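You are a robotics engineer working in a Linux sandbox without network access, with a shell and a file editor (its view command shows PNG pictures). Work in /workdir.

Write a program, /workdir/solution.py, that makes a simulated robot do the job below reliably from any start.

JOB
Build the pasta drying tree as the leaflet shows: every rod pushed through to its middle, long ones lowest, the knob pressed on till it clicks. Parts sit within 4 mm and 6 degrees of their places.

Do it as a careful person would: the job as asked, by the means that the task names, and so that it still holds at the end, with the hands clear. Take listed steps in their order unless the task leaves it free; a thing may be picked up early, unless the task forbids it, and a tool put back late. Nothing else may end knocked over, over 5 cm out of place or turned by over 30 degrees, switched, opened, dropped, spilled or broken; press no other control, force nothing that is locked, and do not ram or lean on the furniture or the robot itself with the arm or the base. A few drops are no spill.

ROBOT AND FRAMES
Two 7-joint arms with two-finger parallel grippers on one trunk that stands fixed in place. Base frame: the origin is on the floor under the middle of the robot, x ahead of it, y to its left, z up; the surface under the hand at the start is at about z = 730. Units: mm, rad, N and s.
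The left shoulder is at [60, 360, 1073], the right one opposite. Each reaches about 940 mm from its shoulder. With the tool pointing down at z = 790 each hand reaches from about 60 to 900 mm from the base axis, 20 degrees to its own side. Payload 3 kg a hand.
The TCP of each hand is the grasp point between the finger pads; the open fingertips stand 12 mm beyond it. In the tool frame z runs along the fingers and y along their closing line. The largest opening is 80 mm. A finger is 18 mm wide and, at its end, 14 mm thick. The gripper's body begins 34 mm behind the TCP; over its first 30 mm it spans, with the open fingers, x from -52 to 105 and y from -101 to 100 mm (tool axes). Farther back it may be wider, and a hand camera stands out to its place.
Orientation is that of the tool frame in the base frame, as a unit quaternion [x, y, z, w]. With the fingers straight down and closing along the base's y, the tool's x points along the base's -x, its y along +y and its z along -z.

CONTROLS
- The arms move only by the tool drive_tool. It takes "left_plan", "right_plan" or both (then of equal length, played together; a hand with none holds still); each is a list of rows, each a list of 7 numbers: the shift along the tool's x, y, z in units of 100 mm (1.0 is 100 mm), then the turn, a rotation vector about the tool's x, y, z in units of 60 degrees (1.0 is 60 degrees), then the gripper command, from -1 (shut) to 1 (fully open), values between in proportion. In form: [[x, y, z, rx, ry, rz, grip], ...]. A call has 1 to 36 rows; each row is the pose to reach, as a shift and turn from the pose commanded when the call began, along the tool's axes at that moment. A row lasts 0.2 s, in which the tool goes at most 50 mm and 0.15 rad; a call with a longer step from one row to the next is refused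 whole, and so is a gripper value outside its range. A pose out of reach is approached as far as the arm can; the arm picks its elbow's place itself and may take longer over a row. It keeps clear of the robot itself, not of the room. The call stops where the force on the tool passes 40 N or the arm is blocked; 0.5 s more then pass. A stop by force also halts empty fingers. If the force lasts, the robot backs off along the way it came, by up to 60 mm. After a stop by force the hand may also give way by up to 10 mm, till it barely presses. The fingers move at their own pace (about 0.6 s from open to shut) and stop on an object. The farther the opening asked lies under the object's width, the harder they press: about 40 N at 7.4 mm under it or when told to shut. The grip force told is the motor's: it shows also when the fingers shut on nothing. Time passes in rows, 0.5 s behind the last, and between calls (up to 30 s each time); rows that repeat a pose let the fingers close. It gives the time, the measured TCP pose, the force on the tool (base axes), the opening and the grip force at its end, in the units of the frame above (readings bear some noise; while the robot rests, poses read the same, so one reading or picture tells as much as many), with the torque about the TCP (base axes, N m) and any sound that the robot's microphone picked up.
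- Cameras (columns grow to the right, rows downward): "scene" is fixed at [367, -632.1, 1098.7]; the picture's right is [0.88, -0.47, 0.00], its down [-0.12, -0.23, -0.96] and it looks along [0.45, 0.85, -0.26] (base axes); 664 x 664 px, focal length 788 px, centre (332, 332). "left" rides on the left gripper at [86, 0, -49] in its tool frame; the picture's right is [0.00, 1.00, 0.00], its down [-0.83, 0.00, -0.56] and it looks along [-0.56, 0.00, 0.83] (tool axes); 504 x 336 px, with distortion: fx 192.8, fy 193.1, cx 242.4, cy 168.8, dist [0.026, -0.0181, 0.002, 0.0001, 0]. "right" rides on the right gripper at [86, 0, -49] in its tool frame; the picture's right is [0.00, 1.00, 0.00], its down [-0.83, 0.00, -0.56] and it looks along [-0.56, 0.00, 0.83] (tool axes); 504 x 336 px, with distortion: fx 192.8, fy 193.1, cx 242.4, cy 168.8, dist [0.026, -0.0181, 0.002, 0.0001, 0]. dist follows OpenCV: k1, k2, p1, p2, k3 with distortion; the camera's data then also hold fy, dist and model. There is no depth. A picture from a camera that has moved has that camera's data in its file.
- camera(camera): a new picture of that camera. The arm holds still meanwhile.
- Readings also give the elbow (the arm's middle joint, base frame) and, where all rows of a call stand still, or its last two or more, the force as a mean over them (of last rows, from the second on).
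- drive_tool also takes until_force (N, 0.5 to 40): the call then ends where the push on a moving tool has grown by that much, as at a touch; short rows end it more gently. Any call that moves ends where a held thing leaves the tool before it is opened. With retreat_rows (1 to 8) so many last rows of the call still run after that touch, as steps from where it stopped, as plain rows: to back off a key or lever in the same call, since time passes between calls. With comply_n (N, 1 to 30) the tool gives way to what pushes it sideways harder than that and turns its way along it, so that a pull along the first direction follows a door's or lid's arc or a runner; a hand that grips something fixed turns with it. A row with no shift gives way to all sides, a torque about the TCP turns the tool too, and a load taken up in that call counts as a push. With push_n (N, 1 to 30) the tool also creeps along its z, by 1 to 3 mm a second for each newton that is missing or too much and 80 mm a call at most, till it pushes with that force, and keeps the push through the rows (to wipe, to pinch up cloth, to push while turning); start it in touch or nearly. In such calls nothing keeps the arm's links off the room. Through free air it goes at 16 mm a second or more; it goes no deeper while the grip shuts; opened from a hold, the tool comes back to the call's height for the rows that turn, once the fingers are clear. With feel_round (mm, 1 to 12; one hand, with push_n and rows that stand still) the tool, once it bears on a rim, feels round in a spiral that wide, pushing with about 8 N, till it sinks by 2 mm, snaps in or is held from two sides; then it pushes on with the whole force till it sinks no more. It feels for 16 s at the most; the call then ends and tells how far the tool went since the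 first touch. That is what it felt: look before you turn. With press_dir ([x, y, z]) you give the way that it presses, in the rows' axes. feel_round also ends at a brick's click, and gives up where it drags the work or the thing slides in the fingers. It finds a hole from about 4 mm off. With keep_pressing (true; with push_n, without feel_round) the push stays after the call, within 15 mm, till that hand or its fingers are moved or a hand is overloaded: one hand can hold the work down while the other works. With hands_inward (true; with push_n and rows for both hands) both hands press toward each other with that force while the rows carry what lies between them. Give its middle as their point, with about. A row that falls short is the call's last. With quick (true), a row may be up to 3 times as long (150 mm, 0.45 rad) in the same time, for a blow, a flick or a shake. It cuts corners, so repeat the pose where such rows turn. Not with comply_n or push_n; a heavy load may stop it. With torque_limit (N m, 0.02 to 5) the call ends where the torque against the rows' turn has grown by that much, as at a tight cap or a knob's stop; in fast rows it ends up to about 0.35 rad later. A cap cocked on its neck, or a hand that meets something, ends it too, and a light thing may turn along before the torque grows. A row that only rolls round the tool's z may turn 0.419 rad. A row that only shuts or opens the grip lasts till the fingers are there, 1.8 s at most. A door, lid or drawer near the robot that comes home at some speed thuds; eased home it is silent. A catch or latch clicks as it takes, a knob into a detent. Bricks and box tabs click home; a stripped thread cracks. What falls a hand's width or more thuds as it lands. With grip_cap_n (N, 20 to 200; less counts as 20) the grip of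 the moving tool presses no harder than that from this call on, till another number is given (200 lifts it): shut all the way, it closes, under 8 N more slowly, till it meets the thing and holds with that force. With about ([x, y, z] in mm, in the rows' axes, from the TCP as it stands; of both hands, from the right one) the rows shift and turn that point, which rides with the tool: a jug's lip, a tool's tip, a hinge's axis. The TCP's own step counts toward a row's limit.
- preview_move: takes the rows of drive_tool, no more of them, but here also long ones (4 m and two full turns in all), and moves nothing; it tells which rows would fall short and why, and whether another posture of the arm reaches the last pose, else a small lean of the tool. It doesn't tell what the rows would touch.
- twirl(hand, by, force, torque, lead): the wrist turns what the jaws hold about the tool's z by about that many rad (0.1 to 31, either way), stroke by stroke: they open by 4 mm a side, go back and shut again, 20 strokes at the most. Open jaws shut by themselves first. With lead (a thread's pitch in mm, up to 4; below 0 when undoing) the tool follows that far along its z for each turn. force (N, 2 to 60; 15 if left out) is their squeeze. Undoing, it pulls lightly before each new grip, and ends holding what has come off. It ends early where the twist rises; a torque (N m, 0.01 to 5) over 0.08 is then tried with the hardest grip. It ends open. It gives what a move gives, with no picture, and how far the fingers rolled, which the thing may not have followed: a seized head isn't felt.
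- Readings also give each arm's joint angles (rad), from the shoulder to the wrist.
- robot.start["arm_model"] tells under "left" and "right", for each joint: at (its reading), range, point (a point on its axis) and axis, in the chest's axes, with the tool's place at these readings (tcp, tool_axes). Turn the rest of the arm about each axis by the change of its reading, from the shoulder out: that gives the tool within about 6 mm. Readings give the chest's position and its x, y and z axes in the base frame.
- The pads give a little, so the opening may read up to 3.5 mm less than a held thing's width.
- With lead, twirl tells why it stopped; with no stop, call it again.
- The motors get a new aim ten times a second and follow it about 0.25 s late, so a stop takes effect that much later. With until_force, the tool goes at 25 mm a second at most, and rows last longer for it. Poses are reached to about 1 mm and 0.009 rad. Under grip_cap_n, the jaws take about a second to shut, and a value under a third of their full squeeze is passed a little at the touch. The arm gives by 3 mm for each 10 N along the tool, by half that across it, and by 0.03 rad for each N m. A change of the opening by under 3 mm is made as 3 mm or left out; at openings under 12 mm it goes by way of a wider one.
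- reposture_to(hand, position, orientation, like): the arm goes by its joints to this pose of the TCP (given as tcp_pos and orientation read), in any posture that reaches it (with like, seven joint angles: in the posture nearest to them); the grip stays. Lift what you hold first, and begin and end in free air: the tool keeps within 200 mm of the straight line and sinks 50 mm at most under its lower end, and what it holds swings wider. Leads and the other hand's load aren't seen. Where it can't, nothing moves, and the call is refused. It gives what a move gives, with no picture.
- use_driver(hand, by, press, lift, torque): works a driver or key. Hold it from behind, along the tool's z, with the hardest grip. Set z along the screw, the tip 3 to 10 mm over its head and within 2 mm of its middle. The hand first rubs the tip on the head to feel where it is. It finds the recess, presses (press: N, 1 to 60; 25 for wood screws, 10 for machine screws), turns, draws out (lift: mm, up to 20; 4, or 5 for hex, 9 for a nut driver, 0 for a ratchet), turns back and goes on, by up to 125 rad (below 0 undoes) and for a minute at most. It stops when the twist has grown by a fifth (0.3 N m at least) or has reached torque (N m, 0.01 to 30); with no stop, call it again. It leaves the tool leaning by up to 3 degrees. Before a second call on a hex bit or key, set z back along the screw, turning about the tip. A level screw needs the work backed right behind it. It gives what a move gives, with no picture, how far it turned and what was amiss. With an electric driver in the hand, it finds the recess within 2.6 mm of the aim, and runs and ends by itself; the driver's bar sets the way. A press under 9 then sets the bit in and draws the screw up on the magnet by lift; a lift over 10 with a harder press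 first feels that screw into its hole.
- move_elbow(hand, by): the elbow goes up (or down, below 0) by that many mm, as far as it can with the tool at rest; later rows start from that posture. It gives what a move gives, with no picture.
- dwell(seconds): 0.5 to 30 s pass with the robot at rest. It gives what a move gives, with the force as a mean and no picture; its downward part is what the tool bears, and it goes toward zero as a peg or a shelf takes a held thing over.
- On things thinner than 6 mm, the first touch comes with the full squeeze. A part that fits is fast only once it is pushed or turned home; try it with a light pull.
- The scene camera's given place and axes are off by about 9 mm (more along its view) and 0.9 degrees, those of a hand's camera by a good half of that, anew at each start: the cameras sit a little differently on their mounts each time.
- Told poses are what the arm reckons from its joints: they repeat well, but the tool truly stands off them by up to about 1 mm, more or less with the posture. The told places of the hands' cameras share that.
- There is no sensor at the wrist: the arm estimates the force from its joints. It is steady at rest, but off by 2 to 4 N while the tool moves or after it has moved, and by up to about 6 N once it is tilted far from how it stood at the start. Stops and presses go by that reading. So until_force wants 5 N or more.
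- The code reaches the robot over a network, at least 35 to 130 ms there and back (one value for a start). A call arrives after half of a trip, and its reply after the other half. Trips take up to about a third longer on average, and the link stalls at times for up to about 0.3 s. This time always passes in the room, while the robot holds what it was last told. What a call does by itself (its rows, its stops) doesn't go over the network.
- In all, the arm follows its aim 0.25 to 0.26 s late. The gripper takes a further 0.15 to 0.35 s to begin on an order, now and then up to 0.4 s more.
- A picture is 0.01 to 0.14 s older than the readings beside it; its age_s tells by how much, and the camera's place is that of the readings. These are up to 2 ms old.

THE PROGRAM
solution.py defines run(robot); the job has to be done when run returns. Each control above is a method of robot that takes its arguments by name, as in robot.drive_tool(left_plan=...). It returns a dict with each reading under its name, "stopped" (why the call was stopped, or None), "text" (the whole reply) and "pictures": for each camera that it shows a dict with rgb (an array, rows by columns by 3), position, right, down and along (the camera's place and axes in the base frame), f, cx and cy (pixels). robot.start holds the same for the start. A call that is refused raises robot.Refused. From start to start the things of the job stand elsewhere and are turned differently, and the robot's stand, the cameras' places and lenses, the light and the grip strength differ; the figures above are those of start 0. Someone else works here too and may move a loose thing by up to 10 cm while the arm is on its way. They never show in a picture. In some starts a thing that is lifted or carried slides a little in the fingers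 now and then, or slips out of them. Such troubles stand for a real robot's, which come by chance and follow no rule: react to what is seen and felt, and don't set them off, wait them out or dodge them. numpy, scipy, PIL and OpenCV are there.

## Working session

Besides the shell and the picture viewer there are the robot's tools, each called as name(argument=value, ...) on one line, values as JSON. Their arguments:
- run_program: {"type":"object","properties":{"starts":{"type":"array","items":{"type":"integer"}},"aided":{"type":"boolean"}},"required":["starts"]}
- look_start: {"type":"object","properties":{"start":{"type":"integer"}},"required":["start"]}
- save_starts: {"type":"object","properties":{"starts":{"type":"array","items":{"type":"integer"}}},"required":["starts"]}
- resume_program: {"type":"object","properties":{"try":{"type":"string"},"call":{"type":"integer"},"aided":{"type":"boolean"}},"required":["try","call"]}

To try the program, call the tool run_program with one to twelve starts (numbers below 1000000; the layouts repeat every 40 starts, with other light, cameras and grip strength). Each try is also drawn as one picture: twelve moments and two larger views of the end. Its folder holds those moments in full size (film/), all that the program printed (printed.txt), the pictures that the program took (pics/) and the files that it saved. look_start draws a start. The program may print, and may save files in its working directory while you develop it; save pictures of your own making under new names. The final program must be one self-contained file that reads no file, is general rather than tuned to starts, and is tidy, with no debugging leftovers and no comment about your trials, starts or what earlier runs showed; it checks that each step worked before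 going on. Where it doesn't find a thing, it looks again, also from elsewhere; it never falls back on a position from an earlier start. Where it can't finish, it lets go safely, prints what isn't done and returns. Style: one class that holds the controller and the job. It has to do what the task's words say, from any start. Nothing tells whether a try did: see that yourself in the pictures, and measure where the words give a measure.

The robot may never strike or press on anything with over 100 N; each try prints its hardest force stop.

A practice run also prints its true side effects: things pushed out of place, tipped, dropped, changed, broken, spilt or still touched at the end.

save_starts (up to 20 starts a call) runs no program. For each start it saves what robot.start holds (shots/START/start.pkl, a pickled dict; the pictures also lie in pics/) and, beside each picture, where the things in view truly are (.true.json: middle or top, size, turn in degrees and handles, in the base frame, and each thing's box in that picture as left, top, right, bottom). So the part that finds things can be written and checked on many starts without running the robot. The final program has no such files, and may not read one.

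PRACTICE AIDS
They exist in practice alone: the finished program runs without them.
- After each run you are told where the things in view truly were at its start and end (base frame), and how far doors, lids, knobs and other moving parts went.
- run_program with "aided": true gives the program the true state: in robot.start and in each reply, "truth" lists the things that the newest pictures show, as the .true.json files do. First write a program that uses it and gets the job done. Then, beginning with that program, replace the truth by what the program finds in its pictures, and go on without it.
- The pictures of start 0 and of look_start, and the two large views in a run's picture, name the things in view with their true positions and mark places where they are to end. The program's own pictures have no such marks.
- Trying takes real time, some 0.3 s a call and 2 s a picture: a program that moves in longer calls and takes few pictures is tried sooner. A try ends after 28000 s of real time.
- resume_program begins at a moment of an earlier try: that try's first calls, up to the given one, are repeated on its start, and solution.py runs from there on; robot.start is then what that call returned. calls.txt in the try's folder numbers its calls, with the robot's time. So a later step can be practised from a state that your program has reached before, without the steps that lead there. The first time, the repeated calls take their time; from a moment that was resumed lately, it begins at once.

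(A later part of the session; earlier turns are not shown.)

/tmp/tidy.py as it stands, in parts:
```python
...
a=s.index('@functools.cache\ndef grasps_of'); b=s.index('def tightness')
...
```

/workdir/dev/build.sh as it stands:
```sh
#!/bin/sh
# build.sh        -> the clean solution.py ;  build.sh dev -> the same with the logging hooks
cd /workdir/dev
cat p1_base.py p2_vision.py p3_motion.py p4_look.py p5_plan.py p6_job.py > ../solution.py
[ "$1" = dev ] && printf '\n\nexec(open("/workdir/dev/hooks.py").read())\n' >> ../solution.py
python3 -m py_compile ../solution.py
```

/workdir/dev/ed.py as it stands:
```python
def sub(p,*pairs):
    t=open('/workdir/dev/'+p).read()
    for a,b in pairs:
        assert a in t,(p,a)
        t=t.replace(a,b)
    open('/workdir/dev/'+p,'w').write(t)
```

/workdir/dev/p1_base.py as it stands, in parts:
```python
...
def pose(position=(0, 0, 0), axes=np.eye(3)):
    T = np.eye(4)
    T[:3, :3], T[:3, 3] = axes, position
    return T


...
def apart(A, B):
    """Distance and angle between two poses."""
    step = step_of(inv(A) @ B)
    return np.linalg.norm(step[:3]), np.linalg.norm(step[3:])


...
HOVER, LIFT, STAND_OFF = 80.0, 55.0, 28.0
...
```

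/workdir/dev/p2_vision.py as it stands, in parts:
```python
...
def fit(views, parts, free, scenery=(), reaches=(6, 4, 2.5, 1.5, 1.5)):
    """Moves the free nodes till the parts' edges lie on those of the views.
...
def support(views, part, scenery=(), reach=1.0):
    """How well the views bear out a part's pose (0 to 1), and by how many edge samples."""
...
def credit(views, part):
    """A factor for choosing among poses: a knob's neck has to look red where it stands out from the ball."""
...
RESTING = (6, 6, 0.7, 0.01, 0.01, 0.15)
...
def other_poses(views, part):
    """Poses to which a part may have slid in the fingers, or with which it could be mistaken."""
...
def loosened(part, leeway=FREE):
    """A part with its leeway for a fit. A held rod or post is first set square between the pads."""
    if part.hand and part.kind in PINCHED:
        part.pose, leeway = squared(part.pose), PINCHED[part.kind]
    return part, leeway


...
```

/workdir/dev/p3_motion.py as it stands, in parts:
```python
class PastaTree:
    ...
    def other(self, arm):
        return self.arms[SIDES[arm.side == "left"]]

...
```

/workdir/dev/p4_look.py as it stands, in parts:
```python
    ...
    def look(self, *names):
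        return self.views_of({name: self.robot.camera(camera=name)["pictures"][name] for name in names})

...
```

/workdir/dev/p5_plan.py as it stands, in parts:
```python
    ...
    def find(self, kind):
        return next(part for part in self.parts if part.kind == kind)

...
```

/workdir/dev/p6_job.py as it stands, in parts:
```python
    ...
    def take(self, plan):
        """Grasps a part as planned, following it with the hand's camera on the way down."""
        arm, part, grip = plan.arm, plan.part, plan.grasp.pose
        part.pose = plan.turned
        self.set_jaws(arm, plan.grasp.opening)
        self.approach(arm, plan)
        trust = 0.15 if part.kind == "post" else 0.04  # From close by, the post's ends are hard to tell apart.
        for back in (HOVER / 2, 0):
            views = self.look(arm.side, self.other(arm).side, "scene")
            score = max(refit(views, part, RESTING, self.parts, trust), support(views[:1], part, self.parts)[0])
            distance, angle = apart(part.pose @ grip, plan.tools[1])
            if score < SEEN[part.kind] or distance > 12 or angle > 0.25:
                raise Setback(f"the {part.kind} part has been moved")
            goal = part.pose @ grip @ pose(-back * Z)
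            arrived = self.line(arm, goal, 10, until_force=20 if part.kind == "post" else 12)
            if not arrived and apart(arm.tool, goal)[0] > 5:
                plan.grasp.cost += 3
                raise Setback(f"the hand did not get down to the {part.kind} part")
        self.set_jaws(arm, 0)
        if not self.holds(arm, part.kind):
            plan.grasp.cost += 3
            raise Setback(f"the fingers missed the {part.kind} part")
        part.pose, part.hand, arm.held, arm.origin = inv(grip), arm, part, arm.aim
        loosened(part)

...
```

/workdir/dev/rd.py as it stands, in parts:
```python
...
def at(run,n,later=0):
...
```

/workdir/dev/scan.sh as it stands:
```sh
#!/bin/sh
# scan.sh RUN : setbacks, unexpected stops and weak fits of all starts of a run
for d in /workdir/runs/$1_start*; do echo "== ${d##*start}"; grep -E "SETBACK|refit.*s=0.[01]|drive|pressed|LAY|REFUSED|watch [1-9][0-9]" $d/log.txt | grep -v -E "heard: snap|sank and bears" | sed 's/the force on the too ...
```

View /workdir/dev/v/m.png

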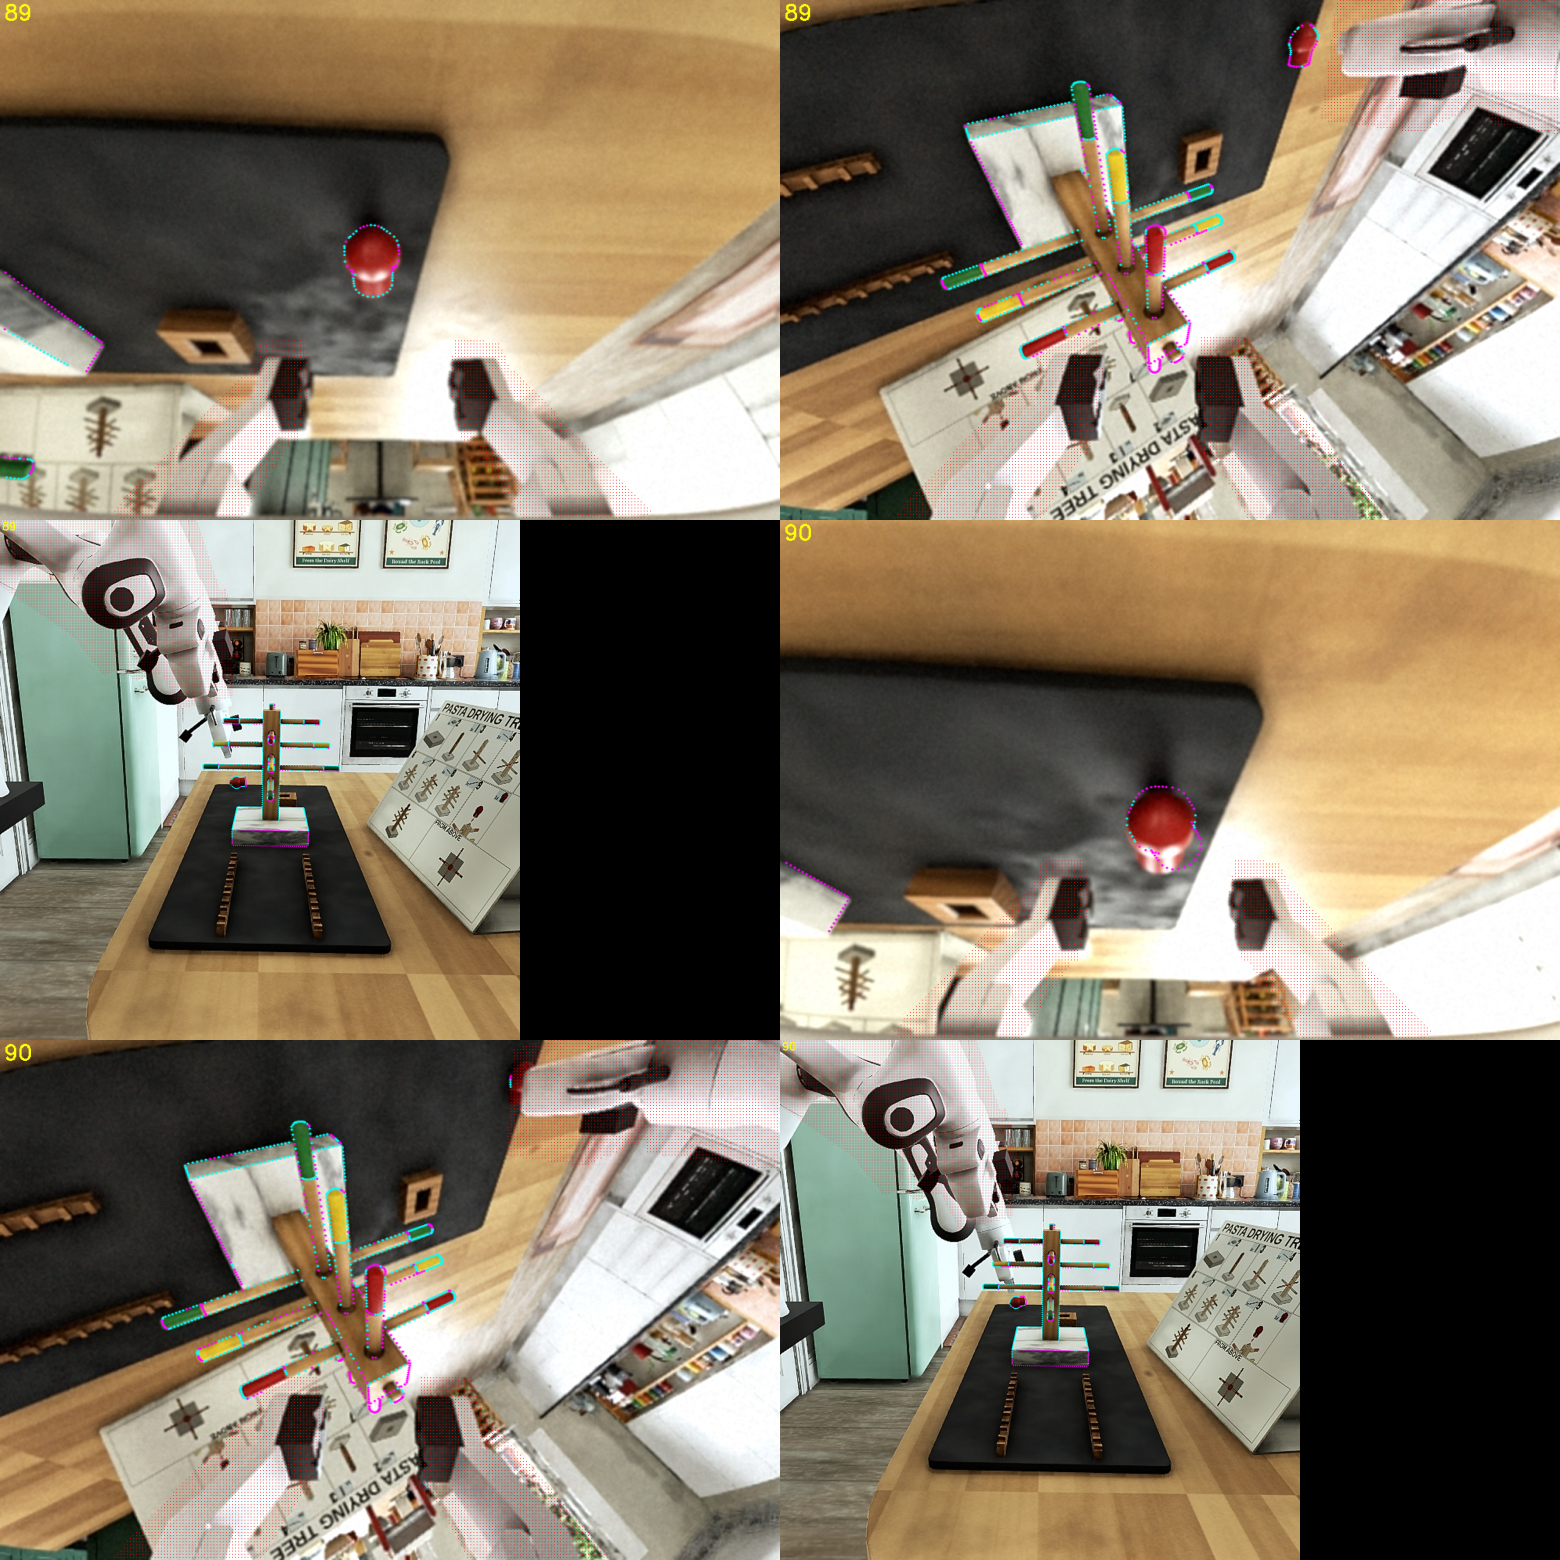

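```bash
cd /workdir/dev && cat > t64.py <<'EOF'
from rd import *
for n in (89,90,98,99,107,108,116,117):
    s,V=at('060_start379',n,0); k=s.find('knob'); T0=k.pose
    out=[]
    for k.pose in [T0,*other_poses(V,k)]:
        fit(V,[k],[loosened(k,RESTING)],s.parts); sc=support(V,k,s.parts)[0]; a=k.pose[:3,2]
        out.append(f'{np.degrees(np.arctan2(a[1],a[0])):.0f}:{sc:.2f}*{credit(V,k):.2f}')
    print(n,f'{np.degrees(np.arctan2(T0[1,2],T0[0,2])):.0f}',*out[:5])
EOF
python3 t64.py; sed -n 272,300p p2_vision.py
```

```text
89 -178 -177:0.40*0.72 163:0.32*0.79 -160:0.30*0.79 128:0.26*0.72 -123:0.21*0.56
90 -177 -177:0.31*0.46 164:0.26*0.67 -155:0.27*0.74 126:0.22*0.58 -119:0.24*0.57
98 -174 -177:0.40*0.61 162:0.29*0.73 -155:0.28*0.73 126:0.23*0.57 -117:0.23*0.56
99 -177 -177:0.31*0.51 162:0.27*0.65 -157:0.28*0.75 125:0.24*0.57 -120:0.25*0.58
107 -161 -175:0.41*0.66 -178:0.43*0.62 -137:0.27*0.74 142:0.24*0.77 -105:0.21*0.63
108 -175 -178:0.36*0.50 163:0.27*0.62 -151:0.27*0.68 124:0.24*0.57 -117:0.25*0.57
116 -176 -177:0.40*0.69 162:0.29*0.79 -157:0.27*0.77 124:0.23*0.65 -117:0.24*0.60
117 -177 -177:0.33*0.61 162:0.28*0.76 -155:0.25*0.74 124:0.23*0.65 -118:0.24*0.60
                for k, node in enumerate(chain):
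                    if id(node) in slot:
                        axes, pivot = end_of(chain[:k])[:3, :3], end_of(chain[:k + 1])[:3, 3]
                        J[:, slot[id(node)]] += sign * np.c_[slope @ axes, np.cross(points - pivot, slope) @ axes]
            matches.append((J, off, clear * share))
        J, off, clear = map(np.concatenate, zip(*matches))
        drift = np.concatenate([np.r_[node.pose[:3, 3] - mean[:3, 3], step_of(node.pose @ inv(mean))[3:]]
                                for (node, _), mean in zip(free, means)])
        step = np.zeros(len(weights))
        for width in (reach, reach / 2, reach / 3, reach / 3):
            weight = clear / (1 + ((off - J @ step) / width) ** 2) ** 2 / width
            stiffness = J.T @ (J * weight[:, None]) + np.diag(weights)
            step = np.linalg.solve(stiffness, J.T @ (weight * off) - weights * drift)
        for (node, _), move in zip(free, step.reshape(-1, 6)):
            node.pose = pose(node.pose[:3, 3] + move[:3], nudge(move)[:3, :3] @ node.pose[:3, :3])
    for (node, _), mean in zip(free, means):
        if getattr(node, "kind", None) in ROUND:
            node.pose = frame(node.pose[:3, 3], node.pose[:3, 2], mean[:3, 0])


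def support(views, part, scenery=(), reach=1.0):
    """How well the views bear out a part's pose (0 to 1), and by how many edge samples."""
    total, count = 0.0, 0.0
    for view in views:
        edges = showing(view, part, scenery)
        if len(edges):
            off, clear, share = match_edges(view, part, edges, 1.5 * reach)[2:]
            total, count = total + share @ (clear * np.exp(-0.5 * (off / reach) ** 2)), count + share.sum()
    return total / (count + 10), round(count)
```

```bash
cd /workdir/dev && cat > /tmp/e.py <<'EOF'
from ed import sub
sub('p6_job.py',
('''        trust = 0.15 if part.kind == "post" else 0.04  # From close by, the post's ends are hard to tell apart.
        for back in (HOVER / 2, 0):
            views = self.look(arm.side, self.other(arm).side, "scene")
''','''        for back in (HOVER / 2, 0):
            trust = 0.15 if part.kind == "post" or not back else 0.04  # Close by, glare and cut-off ends mislead.
            views = self.look(arm.side, self.other(arm).side, "scene")
'''))
EOF
PYTHONPATH=. python3 /tmp/e.py; ./build.sh dev; sed -n '/DO a yellow rod into bore 3/,/DO a red rod into bore 5/p' ../runs/060_start370/log.txt | cut -c1-190 | head -70
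```

```text
 201.2 DO a yellow rod into bore 3
 201.2 plan yellow right at83 tilt15 cam+1 lean0 op28 c1.0 0s at [ 716.8 -201.9  762.3]
 201.2 plan yellow right at83 tilt15 cam+1 lean0 op28 c1.1 0s at [712.6 -81.4 762. ]
 205.3  refit#41 yellow  s=0.52 n=229 moved [-0.4  0.5 -0.1] [-0.1 -0.1  0. ]
 208.7  refit#42 yellow  s=0.52 n=213 moved [ 0.   0.  -0.1] [0.1 0.1 0. ]
 212.7  took w 8.8 err [ 0.6  0.5 -0.4]
 214.3  refit#43 yellow held s=0.51 n=177 moved [0.6 0.4 1.4] [ 0.1 -0.2 -0. ]
 214.3  route 0s [[797, -198, 813], [826, -118, 829], [792, 3, 897]]
 222.7  watch 0s cam [622.8 176.9 967.3] holder z [ 0.5  0.3 -0.8]
 222.7  refit#44 yellow held s=0.51 n=182 moved [-0.9 -0.   0.6] [-0.1  0.7 -0. ]
 222.7  meas#44 out=155.4 tip [-0.4 -2.1] ang=0.68 s 0.50/103 0.48/78 0.00/0 0.42/72 0.46/29 0.00/0 base [787.2 157.1 896.5] F [-0.5  1.3 -0.8]
 225.6  meas#45 out=131.9 tip [-0.5 -0.3] ang=0.16 s 0.51/101 0.49/77 0.00/0 0.39/72 0.57/30 0.00/0 base [787.2 157.2 896.5] F [ 0.4  0.1 -0.3]
 227.2  meas#46 out=117.3 tip [-0.5 -0.6] ang=0.23 s 0.50/87 0.52/72 0.00/0 0.40/72 0.59/32 0.00/0 base [787.1 157.2 896.5] F [1.2 0.2 0.7]
 228.7  meas#47 out=110.0 tip [-0.4 -0.5] ang=0.28 s 0.48/82 0.53/71 0.00/0 0.38/72 0.58/32 0.00/0 base [787.1 157.2 896.5] F [1.  0.7 0.7]
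 230.8  meas#48 out=84.9 tip [-0.2 -0.9] ang=0.16 s 0.52/73 0.52/68 0.00/0 0.38/72 0.55/31 0.00/0 base [787.3 156.9 896.5] F [-0.1  0.5 -0.7]
 233.2  meas#49 out=49.0 tip [-0.4 -0.3] ang=0.23 s 0.58/82 0.55/63 0.00/0 0.38/72 0.51/23 0.00/0 base [787.3 156.8 896.6] F [-0.8  0.9 -0.8]
 235.7  meas#50 out=13.3 tip [ 0.2 -1. ] ang=0.27 s 0.60/78 0.53/57 0.00/0 0.39/72 0.53/27 0.21/3 base [787.4 156.7 896.6] F [0.3 1.4 1.7]
 237.4  meas#51 out=-0.3 tip [-0.2 -0.9] ang=0.30 s 0.62/78 0.51/54 0.00/0 0.41/72 0.53/29 0.26/4 base [787.4 156.8 896.6] F [-0.4  0.7  0. ]
 241.2  meas#52 out=-0.1 tip [-0.8 -0.5] ang=0.14 s 0.61/115 0.51/66 0.52/38 0.39/72 0.45/94 0.52/27 base [787.5 156.8 896.5] F 
 241.2 DO a yellow rod into bore 4
 241.2 plan yellow right at83 tilt15 cam+1 lean0 op28 c1.1 0s at [712.6 -81.4 762. ]
 245.5  refit#53 yellow  s=0.50 n=279 moved [ 0.1 -0.1 -0.1] [-0.1 -0.1  0. ]
 248.1  refit#54 yellow  s=0.49 n=219 moved [ 0.3  0.1 -0.1] [0.  0.2 0. ]
 252.0  took w 8.8 err [-0.6 -0.1  0.8]
 253.6  refit#55 yellow held s=0.50 n=183 moved [-0.8  0.5  0.4] [0.1 0.4 0. ]
 258.5  route 0s [[795, -78, 813], [710, 2, 959], [636, 127, 927], [634, 152, 918]]
 260.3 SETBACK the right arm stopped on its way: stopped (right hand): the held thing left the tool; the commanded pose is now the measured one ['do', 'enter', 'approach', 'travel', 'pass_th
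 304.3  refit#62 yellow  s=0.06 n=375 moved [3.8 1.6 1.3] [-0.3 -0.5  0. ]
 304.3  refit#62 knob  s=0.37 n=98 moved [2.1 5.  3.9] [ 2.8 -2.6 -0.1]
 304.3 SURVEY 11s [('foot', 787, 157, 772), ('leaflet', 1022, -1, 730), ('post', 787, 157, 872), ('green', 788, 156, 851), ('green', 788, 158, 874), ('yellow', 788, 156, 898), ('yellow', 653
 304.3 DO a yellow rod into bore 4
 304.3 plan yellow right at84 tilt15 cam+1 lean0 op28 c0.8 0s at [569.4  57.9 752.7]
 318.0  refit#63 yellow  s=0.46 n=283 moved [-0.6  0.2 -0.3] [-0.   0.3 -0. ]
 320.7  refit#64 yellow  s=0.46 n=270 moved [ 0.   0.  -0.1] [0.  0.1 0. ]
 324.7  took w 8.8 err [0.3 0.2 0.1]
 326.5  drive right False stopped in row 5 (right hand): the held thing left the tool; the commanded pose is now the [] F [-0.7  0.7 -1. ] left 0.9 w 0.0 []
 326.5 SETBACK the yellow part did not come up ['do', 'fetch', 'lift']
 374.0  refit#71 yellow  s=0.10 n=572 moved [-7.3  5.1  1.7] [-1.1  0.4 -0. ]
 374.0 SURVEY 12s [('foot', 787, 156, 772), ('leaflet', 1023, -1, 730), ('post', 787, 157, 872), ('green', 788, 155, 853), ('green', 788, 157, 874), ('yellow', 788, 156, 898), ('yellow', 643
 374.0 DO a yellow rod into bore 4
 374.0 plan yellow right at84 tilt15 cam+1 lean-0 op28 c0.8 0s at [559.8  58.6 752.9]
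 388.2  refit#72 yellow  s=0.46 n=292 moved [-1.4 -0.  -0.1] [-0.4  0.5 -0. ]
 390.8  refit#73 yellow  s=0.43 n=275 moved [-0.1  0.3 -0.2] [0.1 0.3 0. ]
 394.8  took w 8.8 err [ 0.7  0.2 -0.2]
 396.6  refit#74 yellow held s=0.55 n=189 moved [0.3 0.6 1.6] [0.1 0.2 0. ]
 396.6  route 0s [[643, 59, 803], [647, 52, 880], [633, 149, 919]]
 404.2  watch 0s cam [ 721.6  309.  1015.8] holder z [ 0.2  0.5 -0.8]
 404.2  refit#75 yellow held s=0.55 n=249 moved [-1.2  0.2  0.5] [ 0.2 -0.1 -0. ]
 404.2  meas#75 out=152.6 tip [ 0.3 -1.4] ang=1.21 s 0.60/92 0.53/82 0.45/74 0.45/174 0.44/21 0.57/74 base [787.3 157.3 918.5] F [-1.3  1.7 -0.4]
 407.7  meas#76 out=131.8 tip [ 0.7 -1.5] ang=0.43 s 0.54/93 0.54/81 0.42/74 0.44/172 0.57/30 0.57/74 base [787.5 157.4 918.3] F [-0.7  0.6  0.4]
 409.1  meas#77 out=131.8 tip [-0.8  0.3] ang=0.12 s 0.54/93 0.54/81 0.44/74 0.45/172 0.59/37 0.57/74 base [787.7 157.1 918.2] F [-1.1  2.2  1. ]
 410.8  meas#78 out=117.2 tip [-0.6  0.1] ang=0.16 s 0.49/83 0.58/75 0.37/65 0.44/171 0.55/30 0.57/74 base [787.5 157.2 918.1] F [-1.7  1.3 -0.3]
 412.3  meas#79 out=109.8 tip [-0.6 -0.2] ang=0.14 s 0.47/81 0.57/75 0.38/60 0.43/171 0.56/30 0.57/74 base [787.5 157.3 918.1] F [-1.5  2.1 -0.6]
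 414.6  meas#80 out=84.9 tip [0.1 0. ] ang=0.21 s 0.46/71 0.56/72 0.41/48 0.45/172 0.52/29 0.57/74 base [787.6 157.3 918.2] F [-1.4  1.7 -0.1]
 417.2  meas#81 out=49.9 tip [0.2 0.4] ang=0.27 s 0.51/89 0.55/67 0.52/57 0.45/171 0.50/24 0.54/74 base [787.8 157.1 918.1] F [-1.7  2.1  0.2]
 419.8  meas#82 out=13.8 tip [0.5 0.4] ang=0.17 s 0.47/82 0.59/59 0.55/53 0.46/172 0.47/30 0.55/74 base [787.7 157.1 918.2] F [-1.3  1.8  0.1]
 421.8  meas#83 out=-0.5 tip [0.2 0.3] ang=0.20 s 0.41/76 0.58/57 0.55/54 0.46/172 0.48/32 0.55/74 base [787.7 157.1 918.1] F [-0.9  0.5 -0.5]
 425.6  meas#84 out=-0.2 tip [-0.4  1.1] ang=0.20 s 0.50/96 0.41/65 0.57/58 0.45/174 0.43/85 0.55/75 base [787.4 157.1 918.1] F 
 425.6 DO a red rod into bore 5
```

run_program(starts=[380,381,382,383,384,385,386,387,388,389], aided=true)

```text
start 380: the program ran to its end; ended at 563 s after 515 calls; force stops 0; side effects: none; picture: runs/061_start380/film.png
truly, at the start (base frame, mm): marble foot middle [726.0, -30.0, 757.0], turned -93.0 degrees; drying tree post middle [773.0, 232.0, 758.0], turned -97.0 degrees; long drying rod middle [713.0, -305.0, 759.0], turned -3.0 degrees; long drying rod middle [718.0, -185.0, 759.0], turned -3.0 degrees; medium drying rod middle [709.0, -385.0, 759.0], turned -3.0 degrees; medium drying rod middle [715.0, -265.0, 759.0], turned -3.0 degrees; short drying rod middle [717.0, -225.0, 759.0], turned -3.0 degrees; short drying rod middle [711.0, -345.0, 759.0], turned -3.0 degrees; top knob middle [631.0, 235.0, 757.0], turned 89.0 degrees; black work board middle [725.0, -40.0, 746.0], turned -93.0 degrees
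truly, at the end (base frame, mm): marble foot middle [726.0, -30.0, 757.0], turned -93.0 degrees; drying tree post middle [726.0, -30.0, 871.0], turned 87.0 degrees; long drying rod middle [725.0, -31.0, 873.0], turned -3.0 degrees; long drying rod middle [726.0, -31.0, 851.0], turned 87.0 degrees; medium drying rod middle [726.0, -31.0, 917.0], turned -3.0 degrees; medium drying rod middle [726.0, -30.0, 895.0], turned 87.0 degrees; short drying rod middle [726.0, -30.0, 939.0], turned 87.0 degrees; short drying rod middle [726.0, -31.0, 961.0], turned -3.0 degrees; top knob middle [726.0, -30.0, 1003.0], turned 100.0 degrees
Setback: the post part has been moved; looking again.
The drying tree is built.

start 381: the program ran to its end; ended at 553 s after 494 calls; force stops 0; side effects: none; picture: runs/061_start381/film.png
truly, at the start (base frame, mm): marble foot middle [740.0, 79.0, 757.0], turned -93.0 degrees; drying tree post middle [851.0, 276.0, 758.0], turned 33.0 degrees; long drying rod middle [727.0, -196.0, 759.0], turned -3.0 degrees; long drying rod middle [733.0, -76.0, 759.0], turned -3.0 degrees; medium drying rod middle [724.0, -276.0, 759.0], turned -3.0 degrees; medium drying rod middle [729.0, -156.0, 759.0], turned -3.0 degrees; short drying rod middle [731.0, -116.0, 759.0], turned -3.0 degrees; short drying rod middle [726.0, -236.0, 759.0], turned -3.0 degrees; top knob middle [631.0, 216.0, 757.0], turned 47.0 degrees; black work board middle [739.0, 69.0, 746.0], turned -93.0 degrees
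truly, at the end (base frame, mm): marble foot middle [740.0, 79.0, 757.0], turned -93.0 degrees; drying tree post middle [739.0, 79.0, 871.0], turned 87.0 degrees; long drying rod middle [739.0, 79.0, 873.0], turned -2.0 degrees; long drying rod middle [739.0, 79.0, 851.0], turned 87.0 degrees; medium drying rod middle [739.0, 79.0, 895.0], turned 87.0 degrees; medium drying rod middle [739.0, 79.0, 917.0], turned -2.0 degrees; short drying rod middle [739.0, 80.0, 961.0], turned -2.0 degrees; short drying rod middle [739.0, 79.0, 939.0], turned 87.0 degrees; top knob middle [739.0, 79.0, 1003.0], turned -126.0 degrees
The drying tree is built.

start 382: the program ran to its end; ended at 599 s after 538 calls; force stops 0; side effects: none; picture: runs/061_start382/film.png
truly, at the start (base frame, mm): marble foot middle [733.0, 86.0, 757.0], turned -91.0 degrees; drying tree post middle [780.0, 441.0, 758.0], turned 81.0 degrees; long drying rod middle [730.0, -189.0, 759.0], turned -1.0 degrees; long drying rod middle [732.0, -69.0, 759.0], turned -1.0 degrees; medium drying rod middle [729.0, -269.0, 759.0], turned -1.0 degrees; medium drying rod middle [731.0, -149.0, 759.0], turned -1.0 degrees; short drying rod middle [731.0, -109.0, 759.0], turned -1.0 degrees; short drying rod middle [730.0, -229.0, 759.0], turned -1.0 degrees; top knob middle [616.0, 150.0, 757.0], turned 83.0 degrees; black work board middle [733.0, 76.0, 746.0], turned -91.0 degrees
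truly, at the end (base frame, mm): marble foot middle [733.0, 86.0, 757.0], turned -91.0 degrees; drying tree post middle [733.0, 86.0, 871.0], turned 90.0 degrees; long drying rod middle [734.0, 85.0, 873.0], turned 0.0 degrees; long drying rod middle [733.0, 85.0, 851.0], turned 90.0 degrees; medium drying rod middle [733.0, 86.0, 895.0], turned 89.0 degrees; medium drying rod middle [734.0, 86.0, 917.0], turned 0.0 degrees; short drying rod middle [733.0, 85.0, 961.0], turned -1.0 degrees; short drying rod middle [733.0, 86.0, 939.0], turned 90.0 degrees; top knob middle [733.0, 86.0, 1003.0], turned 94.0 degrees
Setback: the post part has been moved; looking again.
The drying tree is built.

start 383: the program ran to its end; ended at 579 s after 534 calls; force stops 0; side effects: none; picture: runs/061_start383/film.png
truly, at the start (base frame, mm): marble foot middle [742.0, 39.0, 757.0], turned -94.0 degrees; drying tree post middle [867.0, 162.0, 758.0], turned -13.0 degrees; long drying rod middle [721.0, -235.0, 759.0], turned -4.0 degrees; long drying rod middle [730.0, -116.0, 759.0], turned -4.0 degrees; medium drying rod middle [715.0, -315.0, 759.0], turned -4.0 degrees; medium drying rod middle [724.0, -195.0, 759.0], turned -4.0 degrees; short drying rod middle [727.0, -156.0, 759.0], turned -4.0 degrees; short drying rod middle [718.0, -275.0, 759.0], turned -4.0 degrees; top knob middle [759.0, 291.0, 757.0], turned -47.0 degrees; black work board middle [741.0, 29.0, 746.0], turned -94.0 degrees
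truly, at the end (base frame, mm): marble foot middle [742.0, 39.0, 757.0], turned -94.0 degrees; drying tree post middle [742.0, 39.0, 871.0], turned 86.0 degrees; long drying rod middle [743.0, 38.0, 873.0], turned -4.0 degrees; long drying rod middle [742.0, 38.0, 851.0], turned 86.0 degrees; medium drying rod middle [742.0, 38.0, 895.0], turned 86.0 degrees; medium drying rod middle [742.0, 38.0, 917.0], turned -4.0 degrees; short drying rod middle [742.0, 39.0, 939.0], turned 86.0 degrees; short drying rod middle [743.0, 39.0, 961.0], turned -4.0 degrees; top knob middle [742.0, 39.0, 1003.0], turned 116.0 degrees
Setback: the left arm stopped on its way: stopped (right hand): the held thing left the tool; the commanded pose is now the measured one; looking again.
The drying tree is built.

start 384: the program ran to its end; ended at 492 s after 472 calls; force stops 0; side effects: none; picture: runs/061_start384/film.png
truly, at the start (base frame, mm): marble foot middle [738.0, 10.0, 757.0], turned -93.0 degrees; drying tree post middle [814.0, 133.0, 758.0], turned 73.0 degrees; long drying rod middle [724.0, -265.0, 759.0], turned -3.0 degrees; long drying rod middle [730.0, -145.0, 759.0], turned -3.0 degrees; medium drying rod middle [720.0, -345.0, 759.0], turned -3.0 degrees; medium drying rod middle [726.0, -225.0, 759.0], turned -3.0 degrees; short drying rod middle [728.0, -185.0, 759.0], turned -3.0 degrees; short drying rod middle [722.0, -305.0, 759.0], turned -3.0 degrees; top knob middle [758.0, 285.0, 757.0], turned -114.0 degrees; black work board middle [737.0, 0.0, 746.0], turned -93.0 degrees
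truly, at the end (base frame, mm): marble foot middle [738.0, 10.0, 757.0], turned -93.0 degrees; drying tree post middle [738.0, 10.0, 871.0], turned 87.0 degrees; long drying rod middle [738.0, 10.0, 873.0], turned -3.0 degrees; long drying rod middle [738.0, 9.0, 851.0], turned 87.0 degrees; medium drying rod middle [738.0, 10.0, 895.0], turned 87.0 degrees; medium drying rod middle [737.0, 9.0, 917.0], turned -3.0 degrees; short drying rod middle [737.0, 10.0, 939.0], turned 87.0 degrees; short drying rod middle [738.0, 10.0, 961.0], turned -3.0 degrees; top knob middle [738.0, 10.0, 1003.0], turned 75.0 degrees
The drying tree is built.

start 385: the program ran to its end; ended at 540 s after 523 calls; force stops 0; side effects: none; picture: runs/061_start385/film.png
truly, at the start (base frame, mm): marble foot middle [746.0, 108.0, 757.0], turned -88.0 degrees; drying tree post middle [811.0, 233.0, 758.0], turned -104.0 degrees; long drying rod middle [754.0, -167.0, 759.0], turned 2.0 degrees; long drying rod middle [750.0, -47.0, 759.0], turned 2.0 degrees; medium drying rod middle [756.0, -247.0, 759.0], turned 2.0 degrees; medium drying rod middle [753.0, -127.0, 759.0], turned 2.0 degrees; short drying rod middle [752.0, -87.0, 759.0], turned 2.0 degrees; short drying rod middle [755.0, -207.0, 759.0], turned 2.0 degrees; top knob middle [674.0, 436.0, 757.0], turned -56.0 degrees; black work board middle [746.0, 98.0, 746.0], turned -88.0 degrees
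truly, at the end (base frame, mm): marble foot middle [746.0, 108.0, 757.0], turned -88.0 degrees; drying tree post middle [746.0, 108.0, 871.0], turned 91.0 degrees; long drying rod middle [745.0, 108.0, 873.0], turned 1.0 degrees; long drying rod middle [745.0, 107.0, 851.0], turned 92.0 degrees; medium drying rod middle [745.0, 108.0, 917.0], turned 2.0 degrees; medium drying rod middle [745.0, 109.0, 895.0], turned 92.0 degrees; short drying rod middle [745.0, 108.0, 939.0], turned 92.0 degrees; short drying rod middle [746.0, 107.0, 961.0], turned 1.0 degrees; top knob middle [746.0, 108.0, 1003.0], turned 71.0 degrees
Setback: the post part has been moved; looking again.
The drying tree is built.

start 386: the program ran to its end; ended at 548 s after 511 calls; force stops 0; side effects: none; picture: runs/061_start386/film.png
truly, at the start (base frame, mm): marble foot middle [756.0, 80.0, 757.0], turned -90.0 degrees; drying tree post middle [832.0, 319.0, 758.0], turned -149.0 degrees; long drying rod middle [755.0, -195.0, 759.0], turned 0.0 degrees; long drying rod middle [756.0, -75.0, 759.0], turned 0.0 degrees; medium drying rod middle [755.0, -275.0, 759.0], turned 0.0 degrees; medium drying rod middle [756.0, -155.0, 759.0], turned 0.0 degrees; short drying rod middle [756.0, -115.0, 759.0], turned 0.0 degrees; short drying rod middle [755.0, -235.0, 759.0], turned 0.0 degrees; top knob middle [708.0, 299.0, 757.0], turned 161.0 degrees; black work board middle [756.0, 70.0, 746.0], turned -90.0 degrees
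truly, at the end (base frame, mm): marble foot middle [756.0, 80.0, 757.0], turned -90.0 degrees; drying tree post middle [757.0, 80.0, 871.0], turned 90.0 degrees; long drying rod middle [756.0, 80.0, 873.0], turned 0.0 degrees; long drying rod middle [756.0, 80.0, 851.0], turned 90.0 degrees; medium drying rod middle [756.0, 80.0, 895.0], turned 90.0 degrees; medium drying rod middle [756.0, 80.0, 917.0], turned 0.0 degrees; short drying rod middle [757.0, 80.0, 961.0], turned 0.0 degrees; short drying rod middle [756.0, 81.0, 939.0], turned 90.0 degrees; top knob middle [757.0, 80.0, 1003.0], turned 103.0 degrees
Setback: the red part did not come up; looking again.
The drying tree is built.

start 387: the program ran to its end; ended at 521 s after 495 calls; force stops 0; side effects: none; picture: runs/061_start387/film.png
truly, at the start (base frame, mm): marble foot middle [722.0, 38.0, 757.0], turned -93.0 degrees; drying tree post middle [778.0, 288.0, 758.0], turned 69.0 degrees; long drying rod middle [707.0, -236.0, 759.0], turned -3.0 degrees; long drying rod middle [713.0, -117.0, 759.0], turned -3.0 degrees; medium drying rod middle [702.0, -316.0, 759.0], turned -3.0 degrees; medium drying rod middle [709.0, -196.0, 759.0], turned -3.0 degrees; short drying rod middle [711.0, -157.0, 759.0], turned -3.0 degrees; short drying rod middle [704.0, -276.0, 759.0], turned -3.0 degrees; top knob middle [695.0, 223.0, 757.0], turned -5.0 degrees; black work board middle [722.0, 28.0, 746.0], turned -93.0 degrees
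truly, at the end (base frame, mm): marble foot middle [722.0, 38.0, 757.0], turned -93.0 degrees; drying tree post middle [722.0, 38.0, 871.0], turned 87.0 degrees; long drying rod middle [722.0, 38.0, 873.0], turned -3.0 degrees; long drying rod middle [722.0, 39.0, 851.0], turned 87.0 degrees; medium drying rod middle [722.0, 38.0, 895.0], turned 87.0 degrees; medium drying rod middle [722.0, 38.0, 917.0], turned -4.0 degrees; short drying rod middle [722.0, 38.0, 961.0], turned -4.0 degrees; short drying rod middle [722.0, 38.0, 939.0], turned 87.0 degrees; top knob middle [722.0, 38.0, 1003.0], turned 78.0 degrees
The drying tree is built.

start 388: the program ran to its end; ended at 634 s after 560 calls; force stops 0; side effects: none; picture: runs/061_start388/film.png
truly, at the start (base frame, mm): marble foot middle [813.0, 86.0, 757.0], turned -93.0 degrees; drying tree post middle [866.0, 328.0, 758.0], turned -85.0 degrees; long drying rod middle [798.0, -189.0, 759.0], turned -3.0 degrees; long drying rod middle [805.0, -69.0, 759.0], turned -3.0 degrees; medium drying rod middle [794.0, -269.0, 759.0], turned -3.0 degrees; medium drying rod middle [800.0, -149.0, 759.0], turned -3.0 degrees; short drying rod middle [802.0, -109.0, 759.0], turned -3.0 degrees; short drying rod middle [796.0, -229.0, 759.0], turned -3.0 degrees; top knob middle [791.0, 426.0, 757.0], turned -92.0 degrees; black work board middle [812.0, 76.0, 746.0], turned -93.0 degrees
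truly, at the end (base frame, mm): marble foot middle [813.0, 86.0, 757.0], turned -93.0 degrees; drying tree post middle [813.0, 86.0, 871.0], turned 87.0 degrees; long drying rod middle [814.0, 87.0, 873.0], turned -3.0 degrees; long drying rod middle [813.0, 87.0, 851.0], turned 87.0 degrees; medium drying rod middle [813.0, 86.0, 895.0], turned 87.0 degrees; medium drying rod middle [813.0, 86.0, 917.0], turned -3.0 degrees; short drying rod middle [813.0, 86.0, 961.0], turned -3.0 degrees; short drying rod middle [813.0, 85.0, 939.0], turned 87.0 degrees; top knob middle [813.0, 86.0, 1003.0], turned 72.0 degrees
Setback: the post part has been moved; looking again.
Setback: the yellow part has slid to the fingertips; looking again.
The drying tree is built.

start 389: the program ran to its end; ended at 467 s after 475 calls; force stops 0; side effects: none; picture: runs/061_start389/film.png
truly, at the start (base frame, mm): marble foot middle [776.0, 14.0, 757.0], turned -92.0 degrees; drying tree post middle [815.0, 357.0, 758.0], turned -31.0 degrees; long drying rod middle [766.0, -261.0, 759.0], turned -2.0 degrees; long drying rod middle [770.0, -141.0, 759.0], turned -2.0 degrees; medium drying rod middle [763.0, -341.0, 759.0], turned -2.0 degrees; medium drying rod middle [768.0, -221.0, 759.0], turned -2.0 degrees; short drying rod middle [769.0, -181.0, 759.0], turned -2.0 degrees; short drying rod middle [765.0, -301.0, 759.0], turned -2.0 degrees; top knob middle [665.0, 116.0, 757.0], turned 34.0 degrees; black work board middle [776.0, 4.0, 746.0], turned -92.0 degrees
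truly, at the end (base frame, mm): marble foot middle [776.0, 14.0, 757.0], turned -92.0 degrees; drying tree post middle [776.0, 14.0, 871.0], turned 88.0 degrees; long drying rod middle [775.0, 14.0, 873.0], turned -2.0 degrees; long drying rod middle [776.0, 13.0, 851.0], turned 88.0 degrees; medium drying rod middle [775.0, 13.0, 895.0], turned 88.0 degrees; medium drying rod middle [776.0, 14.0, 917.0], turned -2.0 degrees; short drying rod middle [777.0, 14.0, 961.0], turned -2.0 degrees; short drying rod middle [775.0, 15.0, 939.0], turned 88.0 degrees; top knob middle [776.0, 14.0, 1003.0], turned 135.0 degrees
The drying tree is built.
```

```bash
cd /workdir; dev/scan.sh 061 150 6
```

```text
== 380
  69.8  refit#9 post  s=0.13 n=440 moved [0.1 3.8 0.7] [1.2 0.8 0. ]
  69.8 SETBACK the post part has been moved ['do', 'fetch', 'take']
 117.5  refit#16 post  s=0.17 n=1163 moved [2.3 2.8 3.7] [ 1.6 -1.  -8.6]
== 381
 472.3  watch 25s cam [432.5 258.5 994.5] holder z [ 0.7  0.7 -0. ]
== 382
  65.4  refit#9 post  s=0.08 n=444 moved [-0.1 -0.5 -0.2] [-0.4  0.1 -0. ]
  65.4 SETBACK the post part has been moved ['do', 'fetch', 'take']
 117.4  refit#16 post  s=0.09 n=797 moved [-4.1  3.1  2.5] [ 1.4 -0.1 -2. ]
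 147.3 LAY DOWN
 155.2  drive left False stopped in row 7 (left hand): FORCE [1.2 1.6 1.3] left 4.4 w 29.2 []
== 383
 239.4 SETBACK the left arm stopped on its way: stopped (right hand): the held thing left the tool; the commanded pose is now the measured one ['do', 
 281.7  refit#51 yellow  s=0.15 n=429 moved [ 0.5 -0.9 -1.3] [-0.6  0.3 -0. ]
== 384
== 385
  62.0  refit#9 post  s=0.19 n=444 moved [-1.2 -3.8 -2.3] [-1.1 -0.8  0. ]
  62.0 SETBACK the post part has been moved ['do', 'fetch', 'take']
 109.4  refit#16 post  s=0.18 n=1145 moved [ 0.6 -8.4 -2.2] [-2.4 -0.1 -0.1]
== 386
 302.6  drive right False stopped in row 5 (right hand): the held thing left the tool; the commanded pose is now the [] F [-0.3  0.  -2.3] left 9.6 w 
 302.6 SETBACK the red part did not come up ['do', 'fetch', 'lift']
 349.5  refit#73 red  s=0.19 n=329 moved [ 0.5 -5.8 -2.7] [ 0.2 -1.2 -0. ]
== 387
  76.0 LAY DOWN
  85.5  drive left False stopped in row 7 (left hand): FORCE [0.9 0.3 1.9] left 3.7 w 29.4 []
== 388
  62.3  refit#8 post  s=0.11 n=576 moved [0.1 3.2 3.2] [0.3 0.5 0. ]
  62.3 SETBACK the post part has been moved ['do', 'fetch', 'take']
 110.5  refit#15 post  s=0.09 n=1089 moved [-1.  -1.3  2. ] [-1.2  0.9 -1.8]
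 340.1  drive right False stopped in row 6 (right hand): FORCE [-0.3  1.7  2.8] left 5.0 w 8.7 []
 343.4 SETBACK the yellow part has slid to the fingertips ['do', 'fetch', 'lift']
== 389
```

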